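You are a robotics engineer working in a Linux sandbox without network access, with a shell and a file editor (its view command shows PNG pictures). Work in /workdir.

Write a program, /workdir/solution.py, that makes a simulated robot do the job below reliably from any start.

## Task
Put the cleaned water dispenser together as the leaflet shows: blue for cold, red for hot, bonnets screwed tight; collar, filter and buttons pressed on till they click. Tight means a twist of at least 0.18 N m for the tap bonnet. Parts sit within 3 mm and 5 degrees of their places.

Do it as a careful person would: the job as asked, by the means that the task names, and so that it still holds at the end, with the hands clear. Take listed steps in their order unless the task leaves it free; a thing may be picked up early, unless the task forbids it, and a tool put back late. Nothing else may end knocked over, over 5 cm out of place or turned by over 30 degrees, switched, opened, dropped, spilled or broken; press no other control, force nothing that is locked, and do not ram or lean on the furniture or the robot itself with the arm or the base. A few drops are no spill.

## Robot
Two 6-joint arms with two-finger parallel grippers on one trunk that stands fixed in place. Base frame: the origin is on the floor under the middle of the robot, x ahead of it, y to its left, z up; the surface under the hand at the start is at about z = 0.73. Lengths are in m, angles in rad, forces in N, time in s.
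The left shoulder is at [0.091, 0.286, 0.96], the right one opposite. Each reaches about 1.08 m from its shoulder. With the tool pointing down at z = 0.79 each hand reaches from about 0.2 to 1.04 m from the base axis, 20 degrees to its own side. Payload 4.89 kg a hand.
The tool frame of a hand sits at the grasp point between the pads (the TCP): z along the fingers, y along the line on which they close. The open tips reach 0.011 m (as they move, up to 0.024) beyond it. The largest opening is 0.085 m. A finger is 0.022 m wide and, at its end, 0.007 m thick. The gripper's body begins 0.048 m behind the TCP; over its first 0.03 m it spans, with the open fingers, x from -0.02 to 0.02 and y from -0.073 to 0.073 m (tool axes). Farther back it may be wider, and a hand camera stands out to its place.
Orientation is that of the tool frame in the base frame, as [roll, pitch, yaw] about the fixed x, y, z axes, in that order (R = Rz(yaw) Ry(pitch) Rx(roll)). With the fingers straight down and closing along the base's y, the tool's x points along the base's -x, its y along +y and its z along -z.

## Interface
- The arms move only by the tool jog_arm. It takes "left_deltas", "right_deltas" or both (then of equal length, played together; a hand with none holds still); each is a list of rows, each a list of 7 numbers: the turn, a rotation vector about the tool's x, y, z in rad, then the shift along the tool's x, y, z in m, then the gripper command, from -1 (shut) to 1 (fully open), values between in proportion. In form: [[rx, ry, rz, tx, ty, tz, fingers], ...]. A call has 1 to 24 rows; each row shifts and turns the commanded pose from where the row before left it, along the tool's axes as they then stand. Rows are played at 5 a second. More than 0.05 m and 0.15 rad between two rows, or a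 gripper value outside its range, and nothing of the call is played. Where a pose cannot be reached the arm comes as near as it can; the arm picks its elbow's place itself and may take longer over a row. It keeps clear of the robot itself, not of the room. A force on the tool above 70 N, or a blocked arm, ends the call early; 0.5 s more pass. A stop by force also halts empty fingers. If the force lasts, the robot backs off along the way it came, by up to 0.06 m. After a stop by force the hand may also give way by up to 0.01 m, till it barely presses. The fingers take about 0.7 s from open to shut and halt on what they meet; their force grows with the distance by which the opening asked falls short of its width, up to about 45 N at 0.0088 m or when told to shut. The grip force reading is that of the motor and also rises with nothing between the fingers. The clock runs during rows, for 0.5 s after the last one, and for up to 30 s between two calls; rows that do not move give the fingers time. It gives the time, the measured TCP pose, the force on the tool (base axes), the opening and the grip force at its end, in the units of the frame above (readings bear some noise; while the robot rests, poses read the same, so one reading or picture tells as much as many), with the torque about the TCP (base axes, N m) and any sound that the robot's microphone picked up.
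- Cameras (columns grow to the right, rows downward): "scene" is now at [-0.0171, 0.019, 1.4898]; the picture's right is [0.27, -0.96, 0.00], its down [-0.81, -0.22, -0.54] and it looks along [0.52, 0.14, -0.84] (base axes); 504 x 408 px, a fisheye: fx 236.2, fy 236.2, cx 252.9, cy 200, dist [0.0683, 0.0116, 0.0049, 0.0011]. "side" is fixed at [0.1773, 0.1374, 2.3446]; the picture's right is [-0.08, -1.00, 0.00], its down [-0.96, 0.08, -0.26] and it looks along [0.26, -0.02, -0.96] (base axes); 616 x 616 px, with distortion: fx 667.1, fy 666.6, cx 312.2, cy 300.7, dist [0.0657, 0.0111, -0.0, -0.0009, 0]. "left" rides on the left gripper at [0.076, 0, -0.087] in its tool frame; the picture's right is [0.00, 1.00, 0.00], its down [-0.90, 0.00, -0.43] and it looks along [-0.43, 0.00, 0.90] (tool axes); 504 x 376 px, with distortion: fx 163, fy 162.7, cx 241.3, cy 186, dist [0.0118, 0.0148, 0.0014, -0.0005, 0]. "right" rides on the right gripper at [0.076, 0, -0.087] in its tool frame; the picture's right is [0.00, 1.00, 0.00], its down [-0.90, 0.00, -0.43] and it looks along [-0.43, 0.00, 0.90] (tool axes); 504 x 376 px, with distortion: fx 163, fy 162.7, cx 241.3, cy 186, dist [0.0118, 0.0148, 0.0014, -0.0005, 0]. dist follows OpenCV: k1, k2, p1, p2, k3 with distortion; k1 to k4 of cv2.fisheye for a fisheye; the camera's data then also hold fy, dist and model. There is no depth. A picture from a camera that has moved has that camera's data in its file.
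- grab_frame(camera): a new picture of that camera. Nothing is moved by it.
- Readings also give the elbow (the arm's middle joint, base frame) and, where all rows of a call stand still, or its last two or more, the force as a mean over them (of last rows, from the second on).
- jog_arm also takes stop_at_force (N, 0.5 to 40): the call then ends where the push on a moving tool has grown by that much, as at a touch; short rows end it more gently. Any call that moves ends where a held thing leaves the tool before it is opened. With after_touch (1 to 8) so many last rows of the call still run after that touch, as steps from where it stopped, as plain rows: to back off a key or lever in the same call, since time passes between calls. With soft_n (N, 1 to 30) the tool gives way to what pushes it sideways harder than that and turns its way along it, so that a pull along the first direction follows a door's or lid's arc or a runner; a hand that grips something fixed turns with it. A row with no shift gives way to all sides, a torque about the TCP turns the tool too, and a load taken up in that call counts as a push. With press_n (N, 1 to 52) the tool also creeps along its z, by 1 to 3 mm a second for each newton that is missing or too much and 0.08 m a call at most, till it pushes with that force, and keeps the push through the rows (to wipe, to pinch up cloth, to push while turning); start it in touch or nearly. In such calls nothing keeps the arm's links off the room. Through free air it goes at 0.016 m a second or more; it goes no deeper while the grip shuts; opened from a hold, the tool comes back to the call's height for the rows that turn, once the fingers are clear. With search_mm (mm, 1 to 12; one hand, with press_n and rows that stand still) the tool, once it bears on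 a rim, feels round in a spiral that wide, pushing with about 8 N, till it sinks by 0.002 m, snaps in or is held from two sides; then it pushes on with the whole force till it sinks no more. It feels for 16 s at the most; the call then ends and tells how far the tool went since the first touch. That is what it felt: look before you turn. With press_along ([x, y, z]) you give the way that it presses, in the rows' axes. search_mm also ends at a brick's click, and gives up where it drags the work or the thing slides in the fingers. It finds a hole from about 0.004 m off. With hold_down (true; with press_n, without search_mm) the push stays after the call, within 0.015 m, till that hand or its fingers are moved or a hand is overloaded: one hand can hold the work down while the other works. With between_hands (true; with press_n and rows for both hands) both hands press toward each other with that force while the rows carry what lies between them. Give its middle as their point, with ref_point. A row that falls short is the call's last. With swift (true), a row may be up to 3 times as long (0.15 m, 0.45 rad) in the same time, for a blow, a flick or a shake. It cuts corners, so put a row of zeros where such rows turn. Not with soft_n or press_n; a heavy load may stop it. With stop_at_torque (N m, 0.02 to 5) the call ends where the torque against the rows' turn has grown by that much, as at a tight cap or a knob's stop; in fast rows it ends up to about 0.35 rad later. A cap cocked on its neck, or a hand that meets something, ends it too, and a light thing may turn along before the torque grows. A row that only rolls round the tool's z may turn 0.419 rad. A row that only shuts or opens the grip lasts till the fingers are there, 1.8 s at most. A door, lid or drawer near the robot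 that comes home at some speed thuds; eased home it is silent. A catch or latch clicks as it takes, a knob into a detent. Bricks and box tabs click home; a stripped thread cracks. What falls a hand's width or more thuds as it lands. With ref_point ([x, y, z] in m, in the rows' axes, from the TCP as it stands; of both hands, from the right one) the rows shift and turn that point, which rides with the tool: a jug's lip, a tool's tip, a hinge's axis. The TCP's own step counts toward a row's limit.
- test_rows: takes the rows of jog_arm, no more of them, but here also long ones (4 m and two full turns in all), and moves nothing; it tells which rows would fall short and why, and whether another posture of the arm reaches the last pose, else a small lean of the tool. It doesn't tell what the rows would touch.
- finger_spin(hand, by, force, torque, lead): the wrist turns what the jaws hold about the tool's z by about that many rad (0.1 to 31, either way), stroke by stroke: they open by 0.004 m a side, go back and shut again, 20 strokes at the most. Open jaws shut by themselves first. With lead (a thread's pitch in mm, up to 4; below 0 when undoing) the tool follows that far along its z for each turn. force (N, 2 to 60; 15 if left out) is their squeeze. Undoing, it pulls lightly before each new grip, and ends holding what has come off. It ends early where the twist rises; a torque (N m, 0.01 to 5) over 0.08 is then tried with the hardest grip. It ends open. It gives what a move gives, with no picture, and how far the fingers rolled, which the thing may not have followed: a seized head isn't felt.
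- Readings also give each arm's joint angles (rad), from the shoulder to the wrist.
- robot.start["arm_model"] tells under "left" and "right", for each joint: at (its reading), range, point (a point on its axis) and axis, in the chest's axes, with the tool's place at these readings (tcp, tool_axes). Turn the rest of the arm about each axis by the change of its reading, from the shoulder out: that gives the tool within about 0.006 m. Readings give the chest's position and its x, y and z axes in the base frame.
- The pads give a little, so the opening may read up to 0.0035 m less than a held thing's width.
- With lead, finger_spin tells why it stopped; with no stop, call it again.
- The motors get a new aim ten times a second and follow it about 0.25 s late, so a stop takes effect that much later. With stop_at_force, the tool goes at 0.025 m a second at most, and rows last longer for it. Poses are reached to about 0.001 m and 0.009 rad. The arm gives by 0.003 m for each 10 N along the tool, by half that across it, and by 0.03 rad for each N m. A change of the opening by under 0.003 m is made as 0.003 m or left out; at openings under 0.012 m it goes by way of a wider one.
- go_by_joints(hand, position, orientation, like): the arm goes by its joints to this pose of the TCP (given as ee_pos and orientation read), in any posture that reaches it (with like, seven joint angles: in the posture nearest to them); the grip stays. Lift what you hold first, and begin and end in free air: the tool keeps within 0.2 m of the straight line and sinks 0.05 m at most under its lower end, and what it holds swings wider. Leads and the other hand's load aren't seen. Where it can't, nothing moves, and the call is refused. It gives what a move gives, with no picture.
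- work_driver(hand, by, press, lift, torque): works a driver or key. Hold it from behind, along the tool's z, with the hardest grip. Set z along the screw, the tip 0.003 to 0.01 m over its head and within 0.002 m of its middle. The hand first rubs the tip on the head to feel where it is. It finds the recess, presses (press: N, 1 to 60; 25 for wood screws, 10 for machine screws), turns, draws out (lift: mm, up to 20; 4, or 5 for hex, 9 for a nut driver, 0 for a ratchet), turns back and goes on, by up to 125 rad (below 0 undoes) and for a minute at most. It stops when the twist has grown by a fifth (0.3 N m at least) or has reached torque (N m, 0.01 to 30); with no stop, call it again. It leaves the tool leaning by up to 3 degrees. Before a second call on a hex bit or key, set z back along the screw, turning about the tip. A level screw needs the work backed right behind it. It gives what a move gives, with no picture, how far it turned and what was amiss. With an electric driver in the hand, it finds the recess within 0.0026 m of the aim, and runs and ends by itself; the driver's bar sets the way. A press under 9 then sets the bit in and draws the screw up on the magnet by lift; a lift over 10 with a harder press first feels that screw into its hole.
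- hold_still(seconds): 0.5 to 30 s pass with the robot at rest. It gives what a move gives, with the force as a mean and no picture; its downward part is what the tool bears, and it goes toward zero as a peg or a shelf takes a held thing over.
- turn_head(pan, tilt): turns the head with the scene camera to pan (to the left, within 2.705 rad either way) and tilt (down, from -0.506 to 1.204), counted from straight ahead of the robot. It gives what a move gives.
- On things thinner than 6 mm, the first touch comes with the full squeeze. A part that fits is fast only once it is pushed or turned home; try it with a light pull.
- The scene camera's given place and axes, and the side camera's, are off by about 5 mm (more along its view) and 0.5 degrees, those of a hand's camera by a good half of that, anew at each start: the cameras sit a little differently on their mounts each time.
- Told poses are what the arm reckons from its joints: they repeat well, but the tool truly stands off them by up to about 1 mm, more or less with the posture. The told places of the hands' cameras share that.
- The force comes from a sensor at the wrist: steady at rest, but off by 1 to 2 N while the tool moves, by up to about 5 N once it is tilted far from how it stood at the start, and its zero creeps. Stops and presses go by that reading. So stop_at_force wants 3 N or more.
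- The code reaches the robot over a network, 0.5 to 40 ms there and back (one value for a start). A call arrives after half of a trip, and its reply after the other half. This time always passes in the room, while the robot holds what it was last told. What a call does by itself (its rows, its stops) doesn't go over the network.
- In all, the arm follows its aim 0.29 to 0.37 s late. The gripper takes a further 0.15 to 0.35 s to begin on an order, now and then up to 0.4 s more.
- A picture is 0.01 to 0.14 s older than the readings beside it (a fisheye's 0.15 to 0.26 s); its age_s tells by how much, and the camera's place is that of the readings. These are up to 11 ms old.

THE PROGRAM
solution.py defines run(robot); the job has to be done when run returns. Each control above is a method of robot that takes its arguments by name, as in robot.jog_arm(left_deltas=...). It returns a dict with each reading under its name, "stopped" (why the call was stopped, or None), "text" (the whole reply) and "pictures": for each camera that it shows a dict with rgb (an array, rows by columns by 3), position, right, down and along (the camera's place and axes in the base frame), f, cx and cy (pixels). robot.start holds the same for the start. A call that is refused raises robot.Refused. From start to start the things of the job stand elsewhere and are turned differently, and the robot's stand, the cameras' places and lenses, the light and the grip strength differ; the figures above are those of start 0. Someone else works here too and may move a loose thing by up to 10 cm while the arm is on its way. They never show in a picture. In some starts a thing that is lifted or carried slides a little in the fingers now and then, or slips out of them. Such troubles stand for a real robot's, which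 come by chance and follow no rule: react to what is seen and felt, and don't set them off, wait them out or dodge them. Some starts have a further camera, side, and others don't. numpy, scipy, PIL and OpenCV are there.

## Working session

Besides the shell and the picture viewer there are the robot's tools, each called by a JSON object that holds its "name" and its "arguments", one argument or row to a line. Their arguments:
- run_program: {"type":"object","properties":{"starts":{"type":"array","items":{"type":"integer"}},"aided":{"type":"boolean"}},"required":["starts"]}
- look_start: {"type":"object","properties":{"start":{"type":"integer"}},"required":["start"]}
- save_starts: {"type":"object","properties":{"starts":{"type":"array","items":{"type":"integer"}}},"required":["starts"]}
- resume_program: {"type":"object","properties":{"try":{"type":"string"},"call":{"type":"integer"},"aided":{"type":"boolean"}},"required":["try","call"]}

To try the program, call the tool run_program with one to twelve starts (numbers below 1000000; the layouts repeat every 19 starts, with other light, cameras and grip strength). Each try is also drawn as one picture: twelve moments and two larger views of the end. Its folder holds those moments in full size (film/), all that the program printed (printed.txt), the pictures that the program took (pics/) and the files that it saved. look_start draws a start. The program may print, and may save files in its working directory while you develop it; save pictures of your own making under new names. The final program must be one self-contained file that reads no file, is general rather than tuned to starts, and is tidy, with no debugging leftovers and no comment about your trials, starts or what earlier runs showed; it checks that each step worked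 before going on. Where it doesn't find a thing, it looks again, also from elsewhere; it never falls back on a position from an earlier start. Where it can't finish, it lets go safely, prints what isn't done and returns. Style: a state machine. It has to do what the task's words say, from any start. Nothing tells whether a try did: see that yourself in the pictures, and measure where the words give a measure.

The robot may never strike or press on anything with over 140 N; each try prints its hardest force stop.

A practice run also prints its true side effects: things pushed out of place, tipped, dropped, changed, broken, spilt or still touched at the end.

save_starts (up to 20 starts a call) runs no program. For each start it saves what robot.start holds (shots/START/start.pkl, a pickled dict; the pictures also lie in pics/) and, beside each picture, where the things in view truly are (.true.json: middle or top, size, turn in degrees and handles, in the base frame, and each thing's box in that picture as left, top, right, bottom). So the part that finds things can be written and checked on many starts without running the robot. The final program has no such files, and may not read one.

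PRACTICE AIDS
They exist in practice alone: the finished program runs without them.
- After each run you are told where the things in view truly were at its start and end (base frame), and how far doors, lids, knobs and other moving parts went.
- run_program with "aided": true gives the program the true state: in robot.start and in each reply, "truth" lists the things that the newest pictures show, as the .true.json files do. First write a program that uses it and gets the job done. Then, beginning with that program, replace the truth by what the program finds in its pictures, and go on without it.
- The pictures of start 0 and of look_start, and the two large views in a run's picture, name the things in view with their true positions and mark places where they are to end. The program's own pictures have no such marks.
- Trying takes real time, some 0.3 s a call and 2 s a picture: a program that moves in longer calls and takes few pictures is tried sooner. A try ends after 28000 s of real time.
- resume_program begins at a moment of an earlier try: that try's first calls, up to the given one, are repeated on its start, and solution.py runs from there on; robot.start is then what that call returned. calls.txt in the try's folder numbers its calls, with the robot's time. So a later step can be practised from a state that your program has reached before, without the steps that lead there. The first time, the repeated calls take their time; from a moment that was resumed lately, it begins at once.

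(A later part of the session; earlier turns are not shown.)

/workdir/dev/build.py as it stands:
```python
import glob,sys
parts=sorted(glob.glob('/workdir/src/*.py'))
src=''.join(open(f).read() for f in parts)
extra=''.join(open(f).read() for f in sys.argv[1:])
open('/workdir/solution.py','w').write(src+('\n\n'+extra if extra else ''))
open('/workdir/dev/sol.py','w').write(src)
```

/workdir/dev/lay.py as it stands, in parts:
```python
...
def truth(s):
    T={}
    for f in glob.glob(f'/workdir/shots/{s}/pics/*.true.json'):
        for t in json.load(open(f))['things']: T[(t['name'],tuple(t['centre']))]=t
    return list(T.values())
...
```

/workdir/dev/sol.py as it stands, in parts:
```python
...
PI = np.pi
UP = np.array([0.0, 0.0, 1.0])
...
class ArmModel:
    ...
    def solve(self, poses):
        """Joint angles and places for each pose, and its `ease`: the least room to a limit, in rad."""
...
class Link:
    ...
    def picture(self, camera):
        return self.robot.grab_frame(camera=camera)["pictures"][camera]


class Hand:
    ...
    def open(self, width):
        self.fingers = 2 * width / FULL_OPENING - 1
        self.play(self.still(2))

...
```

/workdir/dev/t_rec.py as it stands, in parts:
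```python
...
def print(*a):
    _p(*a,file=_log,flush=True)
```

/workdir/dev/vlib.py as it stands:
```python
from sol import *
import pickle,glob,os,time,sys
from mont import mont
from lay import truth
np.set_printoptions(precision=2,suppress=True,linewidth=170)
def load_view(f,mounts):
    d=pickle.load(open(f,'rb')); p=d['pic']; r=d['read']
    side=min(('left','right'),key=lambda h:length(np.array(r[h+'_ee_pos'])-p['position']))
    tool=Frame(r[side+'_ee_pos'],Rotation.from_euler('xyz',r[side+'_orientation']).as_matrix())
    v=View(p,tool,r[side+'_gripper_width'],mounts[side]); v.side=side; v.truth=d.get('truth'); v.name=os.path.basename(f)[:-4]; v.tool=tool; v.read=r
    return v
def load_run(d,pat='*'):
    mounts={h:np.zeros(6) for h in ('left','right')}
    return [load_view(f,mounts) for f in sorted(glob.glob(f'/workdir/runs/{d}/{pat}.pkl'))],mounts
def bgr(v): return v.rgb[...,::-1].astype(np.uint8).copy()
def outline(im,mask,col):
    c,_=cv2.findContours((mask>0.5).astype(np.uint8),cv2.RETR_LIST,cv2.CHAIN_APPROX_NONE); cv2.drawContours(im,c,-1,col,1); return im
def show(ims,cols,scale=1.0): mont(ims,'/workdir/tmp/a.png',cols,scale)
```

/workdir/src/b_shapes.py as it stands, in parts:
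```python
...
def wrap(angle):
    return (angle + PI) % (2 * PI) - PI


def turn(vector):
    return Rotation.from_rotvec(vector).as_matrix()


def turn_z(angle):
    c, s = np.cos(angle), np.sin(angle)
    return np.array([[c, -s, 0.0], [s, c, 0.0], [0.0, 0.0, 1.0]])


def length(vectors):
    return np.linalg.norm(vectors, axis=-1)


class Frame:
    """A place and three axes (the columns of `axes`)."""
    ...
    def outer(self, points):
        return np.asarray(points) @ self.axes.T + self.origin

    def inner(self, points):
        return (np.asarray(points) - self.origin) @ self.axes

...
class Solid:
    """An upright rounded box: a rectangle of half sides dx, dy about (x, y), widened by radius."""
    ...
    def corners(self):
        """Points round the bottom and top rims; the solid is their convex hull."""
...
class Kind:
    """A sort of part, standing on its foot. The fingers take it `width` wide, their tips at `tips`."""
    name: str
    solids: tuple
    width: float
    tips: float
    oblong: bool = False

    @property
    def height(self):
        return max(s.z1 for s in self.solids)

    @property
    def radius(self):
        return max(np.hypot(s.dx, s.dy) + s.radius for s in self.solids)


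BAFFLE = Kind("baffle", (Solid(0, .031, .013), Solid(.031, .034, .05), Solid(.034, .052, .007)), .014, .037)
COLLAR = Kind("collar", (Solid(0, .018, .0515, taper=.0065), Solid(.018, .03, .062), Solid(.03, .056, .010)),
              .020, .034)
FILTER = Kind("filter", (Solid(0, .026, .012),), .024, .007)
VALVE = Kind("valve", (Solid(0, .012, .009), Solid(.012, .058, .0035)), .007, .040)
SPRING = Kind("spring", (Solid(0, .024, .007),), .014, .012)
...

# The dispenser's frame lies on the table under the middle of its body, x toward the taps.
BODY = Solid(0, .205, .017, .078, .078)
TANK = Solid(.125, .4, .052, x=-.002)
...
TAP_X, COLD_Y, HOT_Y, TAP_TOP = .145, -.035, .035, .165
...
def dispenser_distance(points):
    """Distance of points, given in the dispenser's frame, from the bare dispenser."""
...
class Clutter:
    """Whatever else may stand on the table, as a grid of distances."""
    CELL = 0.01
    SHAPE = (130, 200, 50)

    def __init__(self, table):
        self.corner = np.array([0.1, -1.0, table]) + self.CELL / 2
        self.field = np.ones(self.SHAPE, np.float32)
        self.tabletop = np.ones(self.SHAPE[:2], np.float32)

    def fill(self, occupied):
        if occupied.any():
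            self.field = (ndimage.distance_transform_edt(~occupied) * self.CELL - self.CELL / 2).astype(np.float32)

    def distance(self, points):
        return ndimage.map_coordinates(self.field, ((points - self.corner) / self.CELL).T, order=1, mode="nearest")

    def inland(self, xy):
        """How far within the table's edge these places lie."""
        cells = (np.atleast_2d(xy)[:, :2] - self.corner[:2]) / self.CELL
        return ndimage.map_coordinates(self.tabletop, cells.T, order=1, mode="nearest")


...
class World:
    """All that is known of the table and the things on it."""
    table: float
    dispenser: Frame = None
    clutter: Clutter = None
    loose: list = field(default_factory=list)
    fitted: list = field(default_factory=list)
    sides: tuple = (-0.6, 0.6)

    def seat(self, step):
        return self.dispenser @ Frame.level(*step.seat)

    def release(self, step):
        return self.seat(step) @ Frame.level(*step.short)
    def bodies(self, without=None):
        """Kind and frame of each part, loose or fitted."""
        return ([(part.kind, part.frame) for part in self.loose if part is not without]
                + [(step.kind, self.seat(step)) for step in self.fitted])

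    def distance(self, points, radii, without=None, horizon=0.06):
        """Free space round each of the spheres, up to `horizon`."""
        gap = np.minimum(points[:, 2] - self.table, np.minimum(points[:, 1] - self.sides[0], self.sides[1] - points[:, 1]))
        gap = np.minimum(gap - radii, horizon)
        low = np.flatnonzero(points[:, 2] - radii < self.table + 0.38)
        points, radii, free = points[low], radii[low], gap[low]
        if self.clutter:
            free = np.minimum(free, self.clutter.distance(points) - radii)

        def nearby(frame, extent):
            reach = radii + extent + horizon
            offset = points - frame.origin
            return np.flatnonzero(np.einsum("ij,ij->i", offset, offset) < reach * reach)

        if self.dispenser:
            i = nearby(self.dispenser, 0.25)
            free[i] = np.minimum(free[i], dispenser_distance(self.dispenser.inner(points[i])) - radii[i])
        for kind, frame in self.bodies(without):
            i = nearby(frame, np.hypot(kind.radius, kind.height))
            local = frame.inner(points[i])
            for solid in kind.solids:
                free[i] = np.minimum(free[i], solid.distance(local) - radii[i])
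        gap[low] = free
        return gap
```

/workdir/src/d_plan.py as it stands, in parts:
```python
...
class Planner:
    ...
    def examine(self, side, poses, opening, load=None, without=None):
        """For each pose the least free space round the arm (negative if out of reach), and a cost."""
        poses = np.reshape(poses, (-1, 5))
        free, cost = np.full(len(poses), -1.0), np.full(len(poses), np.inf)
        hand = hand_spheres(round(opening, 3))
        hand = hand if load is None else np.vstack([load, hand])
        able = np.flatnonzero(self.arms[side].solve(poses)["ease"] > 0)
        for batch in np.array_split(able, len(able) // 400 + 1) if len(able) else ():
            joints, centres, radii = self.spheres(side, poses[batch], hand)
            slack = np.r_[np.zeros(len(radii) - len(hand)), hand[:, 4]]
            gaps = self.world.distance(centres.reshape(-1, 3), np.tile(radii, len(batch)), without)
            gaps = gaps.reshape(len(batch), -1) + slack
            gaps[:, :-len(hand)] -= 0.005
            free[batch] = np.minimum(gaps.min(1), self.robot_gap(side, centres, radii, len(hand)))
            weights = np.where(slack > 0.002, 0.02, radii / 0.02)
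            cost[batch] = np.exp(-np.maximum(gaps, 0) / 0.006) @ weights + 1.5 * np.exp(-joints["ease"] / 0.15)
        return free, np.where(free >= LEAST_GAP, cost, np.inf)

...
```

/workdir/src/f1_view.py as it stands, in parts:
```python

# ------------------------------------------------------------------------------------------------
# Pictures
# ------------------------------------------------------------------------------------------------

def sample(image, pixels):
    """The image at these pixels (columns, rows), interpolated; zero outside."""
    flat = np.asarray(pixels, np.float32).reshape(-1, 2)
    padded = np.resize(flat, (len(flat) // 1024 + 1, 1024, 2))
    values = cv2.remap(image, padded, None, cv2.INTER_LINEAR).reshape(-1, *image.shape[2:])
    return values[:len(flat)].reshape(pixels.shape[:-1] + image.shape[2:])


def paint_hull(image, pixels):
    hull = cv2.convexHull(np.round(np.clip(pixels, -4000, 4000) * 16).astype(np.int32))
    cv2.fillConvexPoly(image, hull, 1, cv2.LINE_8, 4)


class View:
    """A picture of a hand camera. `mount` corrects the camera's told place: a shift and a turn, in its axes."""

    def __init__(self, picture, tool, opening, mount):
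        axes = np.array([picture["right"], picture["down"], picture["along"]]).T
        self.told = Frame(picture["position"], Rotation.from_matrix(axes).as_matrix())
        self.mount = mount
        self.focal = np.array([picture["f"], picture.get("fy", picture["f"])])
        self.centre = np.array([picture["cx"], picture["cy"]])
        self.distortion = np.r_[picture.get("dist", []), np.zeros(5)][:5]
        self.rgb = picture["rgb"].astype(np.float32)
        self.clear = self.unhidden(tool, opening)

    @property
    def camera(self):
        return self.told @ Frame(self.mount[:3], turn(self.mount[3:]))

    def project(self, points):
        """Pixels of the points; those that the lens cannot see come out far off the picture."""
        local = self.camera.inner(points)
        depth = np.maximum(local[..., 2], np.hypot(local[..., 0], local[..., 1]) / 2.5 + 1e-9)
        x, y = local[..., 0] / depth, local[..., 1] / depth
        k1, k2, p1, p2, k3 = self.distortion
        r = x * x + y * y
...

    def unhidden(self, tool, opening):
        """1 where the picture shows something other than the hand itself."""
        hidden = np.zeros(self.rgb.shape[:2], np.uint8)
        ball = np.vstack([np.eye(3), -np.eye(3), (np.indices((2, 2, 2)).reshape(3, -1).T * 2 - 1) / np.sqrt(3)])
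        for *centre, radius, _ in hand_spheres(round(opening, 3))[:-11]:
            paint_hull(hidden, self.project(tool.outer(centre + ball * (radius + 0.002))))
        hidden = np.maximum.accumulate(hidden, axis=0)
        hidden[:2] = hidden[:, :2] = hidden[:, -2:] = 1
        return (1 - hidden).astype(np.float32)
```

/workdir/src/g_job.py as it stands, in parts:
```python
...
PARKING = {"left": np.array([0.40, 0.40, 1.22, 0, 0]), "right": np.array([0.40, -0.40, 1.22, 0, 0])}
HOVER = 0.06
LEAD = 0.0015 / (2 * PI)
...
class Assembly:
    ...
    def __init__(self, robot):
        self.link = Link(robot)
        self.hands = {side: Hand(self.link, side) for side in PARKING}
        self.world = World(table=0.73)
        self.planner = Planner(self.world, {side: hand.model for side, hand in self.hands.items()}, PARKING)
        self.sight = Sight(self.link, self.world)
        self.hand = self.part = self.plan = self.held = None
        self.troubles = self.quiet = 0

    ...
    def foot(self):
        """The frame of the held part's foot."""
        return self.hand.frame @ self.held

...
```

View /workdir/tmp/a.png

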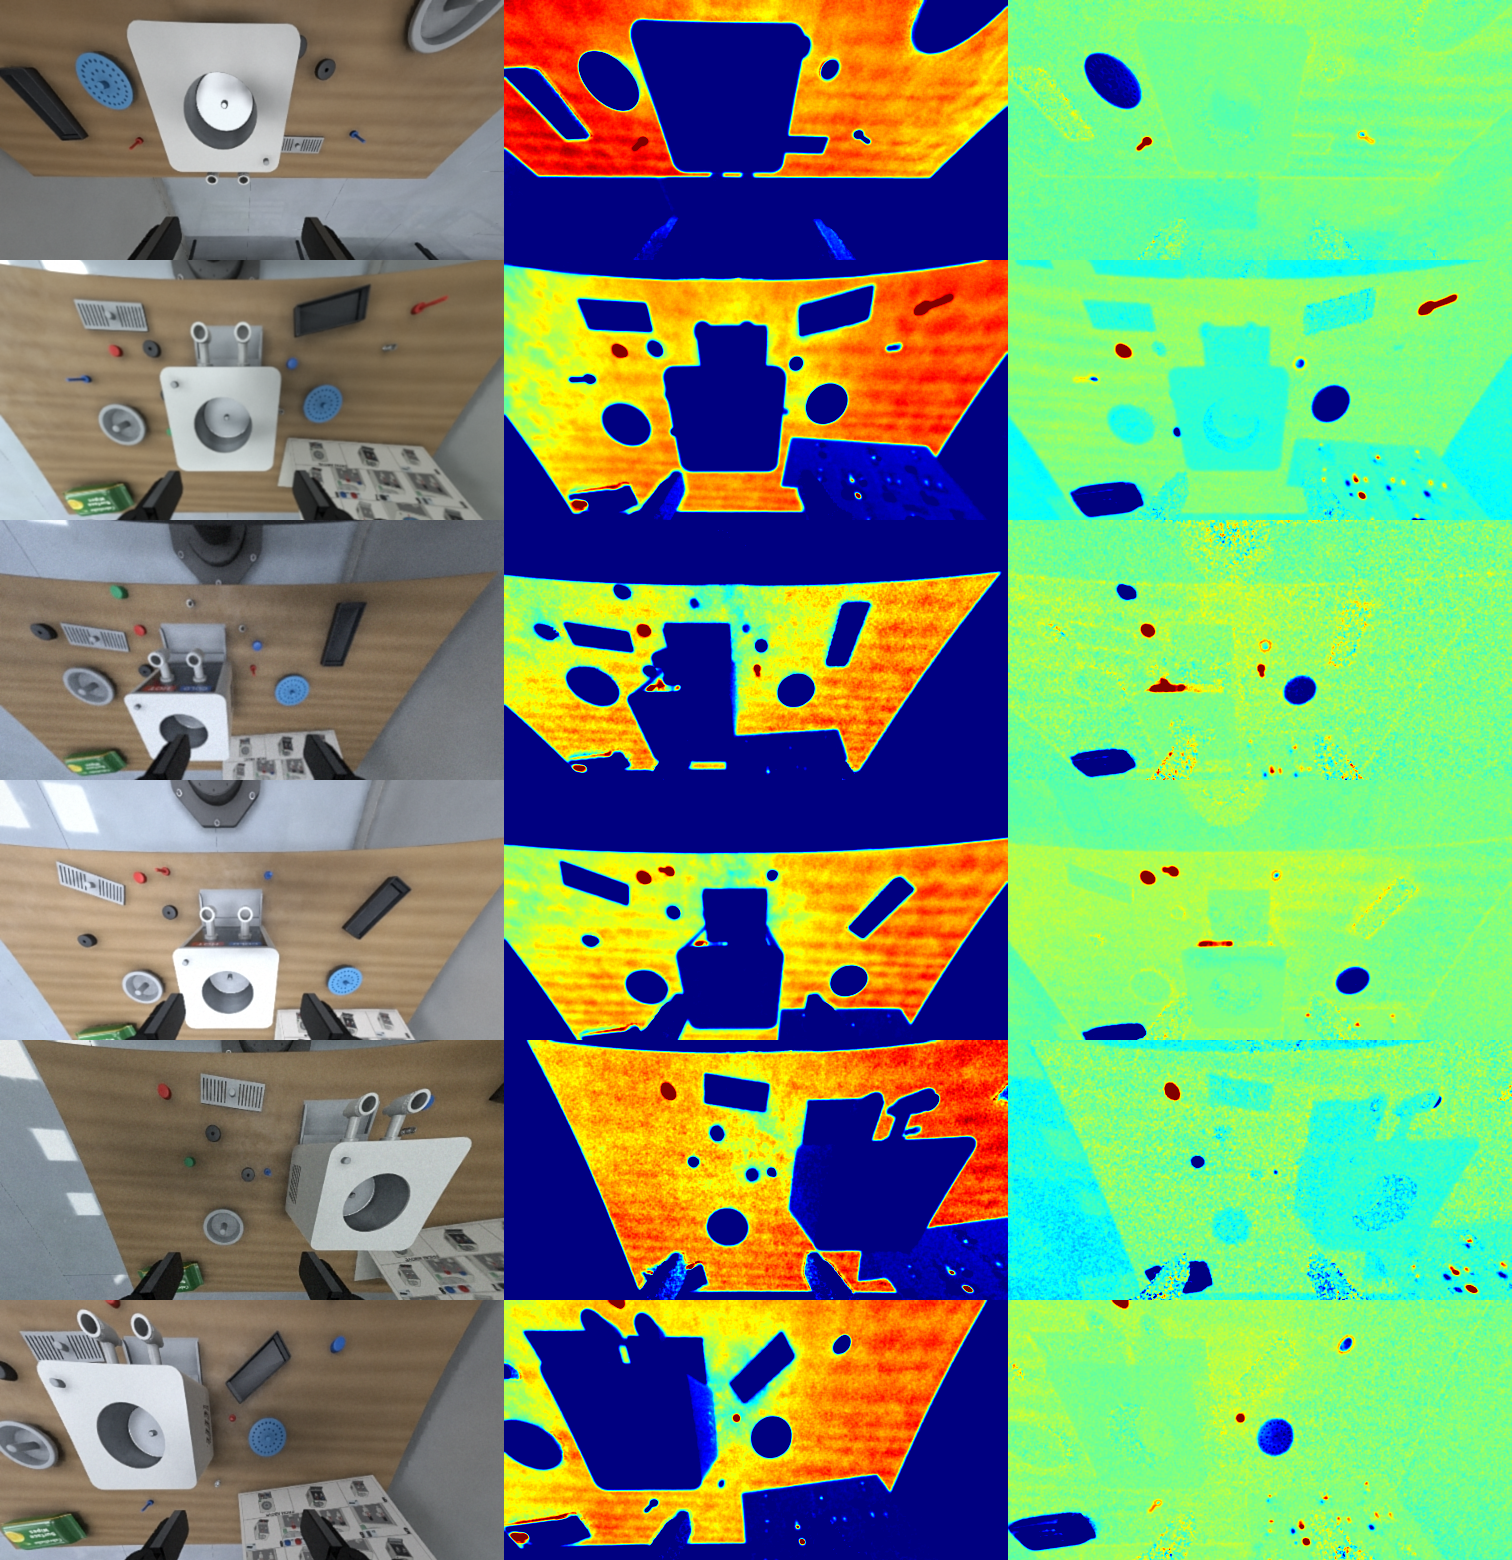

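```bash
cd /workdir; python - <<'E'
s=open('src/b_shapes.py').read()
s=s.replace('''    """A sort of part, standing on its foot. The fingers take it `width` wide, their tips at `tips`."""
    name: str
    solids: tuple
    width: float
    tips: float
    oblong: bool = False
''','''    """A sort of part, standing on its foot. The fingers take it `width` wide, their tips at `tips`.

    Once it has fallen over, it rests at one of the `tilts` (in degrees).
    """
    name: str
    solids: tuple
    width: float
    tips: float
    tilts: tuple = ()
    oblong: bool = False
''')
s=s.replace('''        return max(np.hypot(s.dx, s.dy) + s.radius for s in self.solids)
''','''        return max(np.hypot(s.dx, s.dy) + s.radius for s in self.solids)

    def resting(self, x, y, table, yaw=0.0, tilt=0.0):
        """The frame of the part as it rests on the table with its middle over x, y."""
        axes = turn_z(yaw) @ turn((0, tilt, 0))
        lowest = min((solid.corners @ axes[2]).min() for solid in self.solids)
        return Frame((*((x, y) - axes[:2, 2] * self.height / 2), table - lowest), axes)
''')
a=s.index('BAFFLE = Kind'); b=s.index("# The dispenser's frame lies")
s=s[:a]+'''BAFFLE = Kind("baffle", (Solid(0, .031, .013), Solid(.031, .034, .05), Solid(.034, .052, .007)), .014, .037, (40, 157))
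COLLAR = Kind("collar", (Solid(0, .018, .0515, taper=.0065), Solid(.018, .03, .062), Solid(.03, .056, .010)),
              .020, .034)
FILTER = Kind("filter", (Solid(0, .026, .012),), .024, .007, (90, 180))
VALVE = Kind("valve", (Solid(0, .012, .009), Solid(.012, .058, .0035)), .007, .040, (97,))
SPRING = Kind("spring", (Solid(0, .024, .007),), .014, .012, (90,))
BONNET = Kind("bonnet", (Solid(0, .020, .018),), .036, .004, (90, 180))
BUTTON = Kind("button", (Solid(0, .016, .012),), .024, .003, (90, 180))
PAN = Kind("pan", (Solid(0, .024, .003, .026, .072),), .058, .008, oblong=True)
GRILLE = Kind("grille", (Solid(0, .009, .0005, .0245, .07), Solid(.009, .023, .007)), .014, .011, oblong=True)

'''+s[b:]
a=s.index('    def distance(self, points, radii, without=None')
s=s[:a]+'''    def from_things(self, points, without=None, horizon=0.0):
        """Distance of the points from the dispenser and the parts; exact up to `horizon`."""
        distance = np.ones(len(points))

        def nearby(frame, extent):
            offset = points - frame.origin
            return np.flatnonzero(np.einsum("ij,ij->i", offset, offset) < (extent + horizon) ** 2)

        if self.dispenser:
            i = nearby(self.dispenser, 0.25)
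            distance[i] = dispenser_distance(self.dispenser.inner(points[i]))
        for kind, frame in self.bodies(without):
            i = nearby(frame, np.hypot(kind.radius, kind.height))
            local = frame.inner(points[i])
            for solid in kind.solids if len(i) else ():
                distance[i] = np.minimum(distance[i], solid.distance(local))
        return distance

    def gaps(self, points, radii, without=None, horizon=0.06):
        """Free space round each of the spheres, up to `horizon`."""
        gap = np.minimum(points[:, 2] - self.table, np.minimum(points[:, 1] - self.sides[0], self.sides[1] - points[:, 1]))
        gap = np.minimum(gap - radii, horizon)
        low = np.flatnonzero(points[:, 2] - radii < self.table + Clutter.TALLEST + horizon)
        points, radii = points[low], radii[low]
        gap[low] = np.minimum(gap[low], np.minimum(self.clutter.distance(points),
                                                   self.from_things(points, without, radii + horizon)) - radii)
        return gap

    def in_line_of_sight(self, eye, points, without=None):
        way = (eye - points) / length(eye - points)[:, None]
        steps = np.minimum(0.004 * 1.32 ** np.arange(17), length(eye - points)[:, None])
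        along = points[:, None] + steps[..., None] * way[:, None]
        return self.from_things(along.reshape(-1, 3), without).reshape(steps.shape).min(1, initial=1) > -0.0003
'''
s=s.replace('''    CELL = 0.01
    SHAPE = (130, 200, 50)

    def __init__(self, table):
        self.corner = np.array([0.1, -1.0, table]) + self.CELL / 2
        self.field = np.ones(self.SHAPE, np.float32)
        self.tabletop = np.ones(self.SHAPE[:2], np.float32)

    def fill(self, occupied):
        if occupied.any():
            self.field = (ndimage.distance_transform_edt(~occupied) * self.CELL - self.CELL / 2).astype(np.float32)
''','''    CELL = 0.01
    SHAPE = (120, 190, 42)
    TALLEST = 0.27

    def __init__(self, table):
        """Till it has been looked at, all the space over the table counts as taken."""
        self.corner = np.array([0.1, -0.95, table]) + self.CELL / 2
        self.cells = np.moveaxis(np.indices(self.SHAPE), 0, -1) * self.CELL + self.corner
        self.low = self.cells[..., 2] < table + self.TALLEST
        self.fill(self.low & (self.cells[..., 0] > 0.32), self.cells[..., 0, 0] > 0.32)

    def fill(self, occupied, tabletop):
        occupied[-1, -1, 0] = True
        self.field = (ndimage.distance_transform_edt(~occupied) - 0.5) * self.CELL
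        self.tabletop = ndimage.distance_transform_edt(tabletop) * self.CELL
''')
s=s.replace('''    table: float
    dispenser: Frame = None
    clutter: Clutter = None
''','''    table: float
    clutter: Clutter
    dispenser: Frame = None
''')
open('src/b_shapes.py','w').write(s)
s=open('src/d_plan.py').read()
s=s.replace("self.world.distance(","self.world.gaps(")
open('src/d_plan.py','w').write(s)
s=open('src/g_job.py').read()
s=s.replace("World(table=0.73)","World(TABLE, Clutter(TABLE))").replace("HOVER = 0.06","TABLE = 0.73\nHOVER = 0.06")
open('src/g_job.py','w').write(s)
s=open('src/f1_view.py').read()
s=s.replace('''    def unhidden(''','''    def on_level(self, pixel, z):
        """The point at height z that shows at this pixel."""
        plain = cv2.undistortPoints(np.reshape((pixel - self.centre) / self.focal, (1, 1, 2)), np.eye(3), self.distortion)
        ray = self.camera.axes @ np.r_[plain.ravel(), 1]
        return self.camera.origin + ray * (z - self.camera.origin[2]) / min(ray[2], -0.01)

    @functools.cached_property
    def layers(self):
        """Images from 0 to 1: the brightness, and how surely each pixel is wood or has a part's colour."""
        soft = cv2.GaussianBlur(self.rgb, (0, 0), 0.7)
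        red, green, blue = np.moveaxis(np.log(soft + 6), -1, 0)
        warm, yellow = red - green, green - blue
        brown = (np.abs(warm - 0.17) < 0.09) & (np.abs(yellow - 0.26) < 0.12) & (self.clear > 0)
        warm -= np.median(warm[brown]) if brown.sum() > 2000 else 0.17
        yellow -= np.median(yellow[brown]) if brown.sum() > 2000 else 0.26

        def ramp(values, start, end):
            return np.clip((values - start) / (end - start), 0, 1).astype(np.float32)

        cool = -(warm + yellow)
        layers = {"bright": soft[..., 2] / 255, "red": ramp(warm - 0.3 * yellow, 0.1, 0.6),
                  "green": ramp(yellow - warm, 0.15, 0.55) * ramp(yellow, -0.3, -0.15)}
        layers["blue"] = ramp(cool, 0.3, 0.95) * (1 - layers["green"])
        tinted = np.maximum(layers["red"], layers["green"])
        layers["wood"] = (1 - ramp(cool, 0.1, 0.42)) * (1 - tinted)
        layers["grey"] = layers["dark"] = (1 - layers["wood"]) * (1 - tinted) * (1 - ramp(cool, 0.7, 0.95))
        return layers

    def unhidden(''')
s+='''

# ------------------------------------------------------------------------------------------------
# Fitting shapes to pictures
# ------------------------------------------------------------------------------------------------

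def outline(view, frame, solid, spacing=3.0):
    """Points (in the frame) along the solid's outline in the view, and the outward directions in the picture."""
    pixels = view.project(frame.outer(solid.corners)).astype(np.float32)
    ring = cv2.convexHull(pixels, returnPoints=False).ravel()
    ring = np.r_[ring, ring[0]]
    sides = np.diff(pixels[ring], axis=0)
    run = np.r_[0, np.cumsum(length(sides))]
    at = np.linspace(0, run[-1], int(np.clip(run[-1] / spacing, 12, 160)), endpoint=False)
    side = np.minimum(np.searchsorted(run, at, side="right"), len(sides)) - 1
    points = np.stack([np.interp(at, run, values) for values in solid.corners[ring].T], -1)
    return points, sides[side, ::-1] * (1, -1) / (length(sides[side])[:, None] + 1e-9)


def find_edges(image, pixels, outward, reach):
    """How far outward from each pixel the image falls most steeply, and whether it clearly does."""
    steps = np.arange(-reach - 1, reach + 1.01, 0.5)
    profile = sample(image, pixels[:, None] + steps[:, None] * outward[:, None])
    fall, steps = profile[:, :-2] - profile[:, 2:], steps[1:-1]
    peak = (fall[:, 1:-1] >= fall[:, :-2]) & (fall[:, 1:-1] >= fall[:, 2:])
    best = (peak * fall[:, 1:-1] * np.exp(-0.5 * (steps[1:-1] / reach) ** 2)).argmax(1) + 1
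    before, top, after = (fall[np.arange(len(fall)), best + k] for k in (-1, 0, 1))
    offset = steps[best] + 0.25 * (before - after) / np.minimum(before - 2 * top + after, -1e-6)
    return offset, (top > 0.025) & (top >= np.maximum(before, after))


def fit_outlines(views, marks, place, spread, reaches, visible):
    """Moves a thing till its outlines lie on the edges in the views.

    A mark is a solid, an image layer, and +1 or -1 as the layer is higher or lower inside. `place` gives the thing's
    frame for a vector of corrections, of which `spread` tells the likely sizes. Returns the frame, the number of
    outline points in sight, and the share of them that lie on an edge.
    """
    x, expected, close = np.zeros(len(spread)), 0, 0
    for reach in reaches:
        frame, seen, expected = place(x), [], 0
        for view in views:
            for solid, layer, sign in marks:
                points, outward = outline(view, frame, solid)
                pixels = view.project(frame.outer(points))
                keep = np.minimum(*(sample(view.clear, pixels + k * outward) for k in (-reach - 1, reach + 1))) > 0.99
                keep[keep] = visible(view, frame, points[keep], solid)
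                if keep.any():
                    offset, found = find_edges(view.layers[layer], pixels[keep], sign * outward[keep], reach)
                    edge = pixels[keep] + sign * offset[:, None] * outward[keep]
                    seen.append((view, points[keep][found], edge[found], outward[keep][found]))
                    expected += keep.sum()
        groups = [(view, *(np.vstack(column) for column in zip(*(rest for v, *rest in seen if v is view))))
                  for view in dict.fromkeys(view for view, *_ in seen)]

        def misses(x):
            frame = place(x)
            return np.concatenate([np.sum((view.project(frame.outer(points)) - edge) * outward, 1)
                                   for view, points, edge, outward in groups] + [np.zeros(0)])

        for _ in range(3):
            miss = misses(x)
            slopes = np.stack([misses(x + step) - miss for step in np.diag(spread) / 100], -1) * 100
            weights = 1 / (1 + (miss / max(0.4, reach / 4)) ** 2)
            x = x - spread * np.linalg.solve((slopes.T * weights) @ slopes + np.eye(len(x)),
                                             (slopes.T * weights) @ miss + x / spread)
        close = np.sum(np.abs(misses(x)) < 1.0)
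    return place(x), expected, close / max(expected, 1)


def silhouette(view, kind, frame, margin=8):
    """The pixels round a part: their places, and how far each lies outside the part's outline (0 within)."""
    hulls = [view.project(frame.outer(solid.corners)) for solid in kind.solids]
    low = np.maximum(np.min(hulls, (0, 1)).astype(int) - margin, 0)
    high = np.minimum(np.max(hulls, (0, 1)).astype(int) + margin + 1, view.clear.shape[::-1])
    if np.any(high <= low):
        return None
    fine = np.zeros(3 * (high - low)[::-1], np.uint8)
    for hull in hulls:
        paint_hull(fine, 3 * (hull - low) + 1)
    outside = cv2.distanceTransform(1 - fine, cv2.DIST_L2, 3)[1::3, 1::3] / 3
    return (slice(low[1], high[1]), slice(low[0], high[0])), outside
'''
open('src/f1_view.py','w').write(s)
E
cat > src/f2_sight.py <<'E'


# ------------------------------------------------------------------------------------------------
# Finding the things
# ------------------------------------------------------------------------------------------------

def disc(z, radius, x=0.0, y=0.0):
    return Solid(z, z, radius, x=x, y=y)


TOP_MARKS = [(Solid(BODY.z1, BODY.z1, BODY.radius, BODY.dx, BODY.dy), "bright", 1),
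             (disc(BODY.z1, TANK.radius, TANK.x), "bright", -1)]
FRONT_MARKS = [(Solid(0, .004, 0, .045, .081, x=.14), "bright", 1),
               *((disc(TAP_TOP, radius, TAP_X, y), "bright", sign)
                 for y in (COLD_Y, HOT_Y) for radius, sign in ((.0133, 1), (.0096, -1)))]


class Sight:
    """Keeps the world up to date from pictures of the hand cameras."""

    def __init__(self, world):
        self.world = world
        self.mounts = {"left": np.zeros(6), "right": np.zeros(6)}

    def find_dispenser(self, views):
        """Looks for the white top with its dark tank, and then for the side that has the taps."""
        world, cell = self.world, 0.005
        plane = np.moveaxis(np.mgrid[0.1:1.2:cell, -0.8:0.8:cell, 0:1], 0, -1)[:, :, 0] + (world.table + BODY.z1) * UP
        total = count = 0
        for view in views:
            pixels = view.project(plane)
            clear = sample(view.clear, pixels)
            total, count = total + clear * sample(view.layers["bright"], pixels), count + clear
        level = (total / np.maximum(count, 0.1)).astype(np.float32)
        patch = np.moveaxis(np.mgrid[-24:25, -24:25, 0:1], 0, -1).reshape(-1, 3) * cell + 0.2 * UP
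        matches = []
        for yaw in np.arange(18) * PI / 36:
            local = patch @ turn_z(yaw)
            top = (BODY.distance(local) < 0) & (TANK.distance(local) > 0)
            fit = cv2.matchTemplate(level, top.reshape(49, 49).astype(np.float32), cv2.TM_CCOEFF)
            row, column = np.unravel_index(fit.argmax(), fit.shape)
            matches.append((fit.max(), *plane[row + 24, column + 24, :2], yaw))
        _, x, y, yaw = max(matches)
        sides = []
        for quarter in range(4):
            world.dispenser = Frame.level(x, y, world.table, yaw + quarter * PI / 2)
            world.dispenser = self.fit_dispenser(views, TOP_MARKS, (8, 5, 3), 0.01)[0]
            _, expected, share = self.fit_dispenser(views, FRONT_MARKS[1:], (3, 2), 0.003)
            sides.append((share * expected, quarter, world.dispenser))
        world.dispenser = max(sides)[2]
        return sides

    def visible(self, view, frame, points, _):
        return self.world.in_line_of_sight(view.camera.origin, frame.outer(points))

    def fit_dispenser(self, views, marks, reaches, doubt):
        start = self.world.dispenser

        def place(x):
            return start @ Frame.level(x[0], x[1], 0, x[2])

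        return fit_outlines(views, marks, place, np.array([1, 1, 5]) * doubt, reaches, self.visible)

    def calibrate(self, views):
        """Finds the dispenser's exact place together with the way that the cameras sit on the hands."""
        world, start = self.world, self.world.dispenser

        def place(x):
            self.mounts["left"][:], self.mounts["right"][:] = x[4:10], x[10:]
            return start @ Frame.level(*x[:4])

        spread = np.r_[0.01, 0.01, 0.003, 0.05, np.tile(np.repeat([0.002, 0.004], 3), 2)] / 4
        world.dispenser, _, share = fit_outlines(views, TOP_MARKS + FRONT_MARKS, place, spread, (5, 3, 2, 1.5, 1.5), self.visible)
        return share
E
python dev/build.py; cd dev; cat > m6.py <<'E'
from vlib import *
def dtruth(s):
    t=[t for t in truth(s) if 'dispenser' in t['name']][0]; a=np.radians(t['yaw'])-PI/2; c=t['centre']; return Frame.level(c[0]-.045*np.cos(a),c[1]-.045*np.sin(a),0.73,a)
if __name__=='__main__':
  for s in (2,3,4,5,8,9,10,11):
    t0=time.time(); V,m=load_run(f'020_start{s}'); w=World(.73,Clutter(.73)); S=Sight(w); S.mounts=m; t1=time.time()
    sides=S.find_dispenser(V[:12]); D=dtruth(s); t2=time.time()
    print(s,[round(x[0]) for x in sides],D.inner(w.dispenser.origin)*1e3,round(np.degrees(wrap(w.dispenser.yaw-D.yaw)),2),end=' | ')
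    share=S.calibrate(V)
    print(round(share,2),D.inner(w.dispenser.origin)*1e3,round(np.degrees(wrap(w.dispenser.yaw-D.yaw)),2),'t',np.diff([t0,t1,t2,time.time()]).round(1)); print('    ',m['left']*1e3,m['right']*1e3)
    pickle.dump((m,w.dispenser),open(f'../tmp/cal{s}.pkl','wb'))
E
python m6.py
```

```text
2 [27, 71, 17, 21] [3.81 1.51 0.  ] -3.9 | 0.9 [-0.06 -0.51 -1.33] -0.06 t [0.4 0.8 1.2]
     [-3.44 -0.99 -0.43  0.33 -0.81 -1.18] [ 2.15  3.56 -1.47 -4.57 -2.16  3.21]
3 [165, 9, 17, 13] [0.59 2.8  0.  ] 0.04 | 0.87 [ 2.05  0.08 -1.75] -0.04 t [0.3 1.  1.2]
     [-0.76  2.13 -1.86 -0.4   0.82  1.59] [-0.4   0.42  2.02  0.05 -4.41 -3.97]
4 [143, 25, 9, 26] [-1.62 -2.39  0.  ] -0.06 | 0.93 [-1.52 -0.07  2.43] 0.01 t [0.3 0.9 0.7]
     [-0.   -0.17  4.2  -3.12  1.38 -3.03] [ 1.61  0.9  -0.82 -0.    2.13  2.21]
5 [149, 21, 8, 24] [-1.83  1.73  0.  ] -0.1 | 0.86 [-1.04  0.54 -1.8 ] -0.06 t [0.2 0.6 1. ]
     [ 0.53 -0.88 -1.31  1.29 -0.27 -0.28] [-2.18  0.18 -1.91 -4.92  3.87 -1.72]
8 [10, 15, 236, 23] [1.75 2.44 0.  ] -0.19 | 0.86 [ 0.46  0.51 -0.16] -0.01 t [0.3 0.9 1.2]
     [ 0.59  0.07  1.2  -0.15  2.9   1.13] [ 0.85  1.25  1.95 -3.57  2.14  2.64]
9 [12, 20, 236, 11] [0.51 3.96 0.  ] -0.3 | 0.9 [-0.39 -0.08 -2.24] -0.02 t [0.3 0.9 1.4]
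     [ 2.63  0.67 -3.11  0.07  4.1   2.11] [ 1.31  2.17 -0.67 -0.52  1.68 -4.97]
10 [17, 8, 167, 23] [ 1.   -3.61  0.  ] 0.27 | 0.73 [ 0.77 -0.71 -2.51] 0.1 t [0.3 0.6 0.8]
     [-1.54  1.52 -0.07  2.02  0.15  4.79] [ 2.35 -0.49 -4.4   2.67  5.97  0.14]
11 [30, 18, 282, 18] [ 0.28 -0.04  0.  ] 0.03 | 0.94 [-0.51 -0.06  0.69] 0.01 t [0.3 0.6 0.8]
     [-0.12  0.51  0.71 -0.92 -1.22 -0.6 ] [ 2.27  1.35  1.45  1.78 -1.23 -1.58]
```

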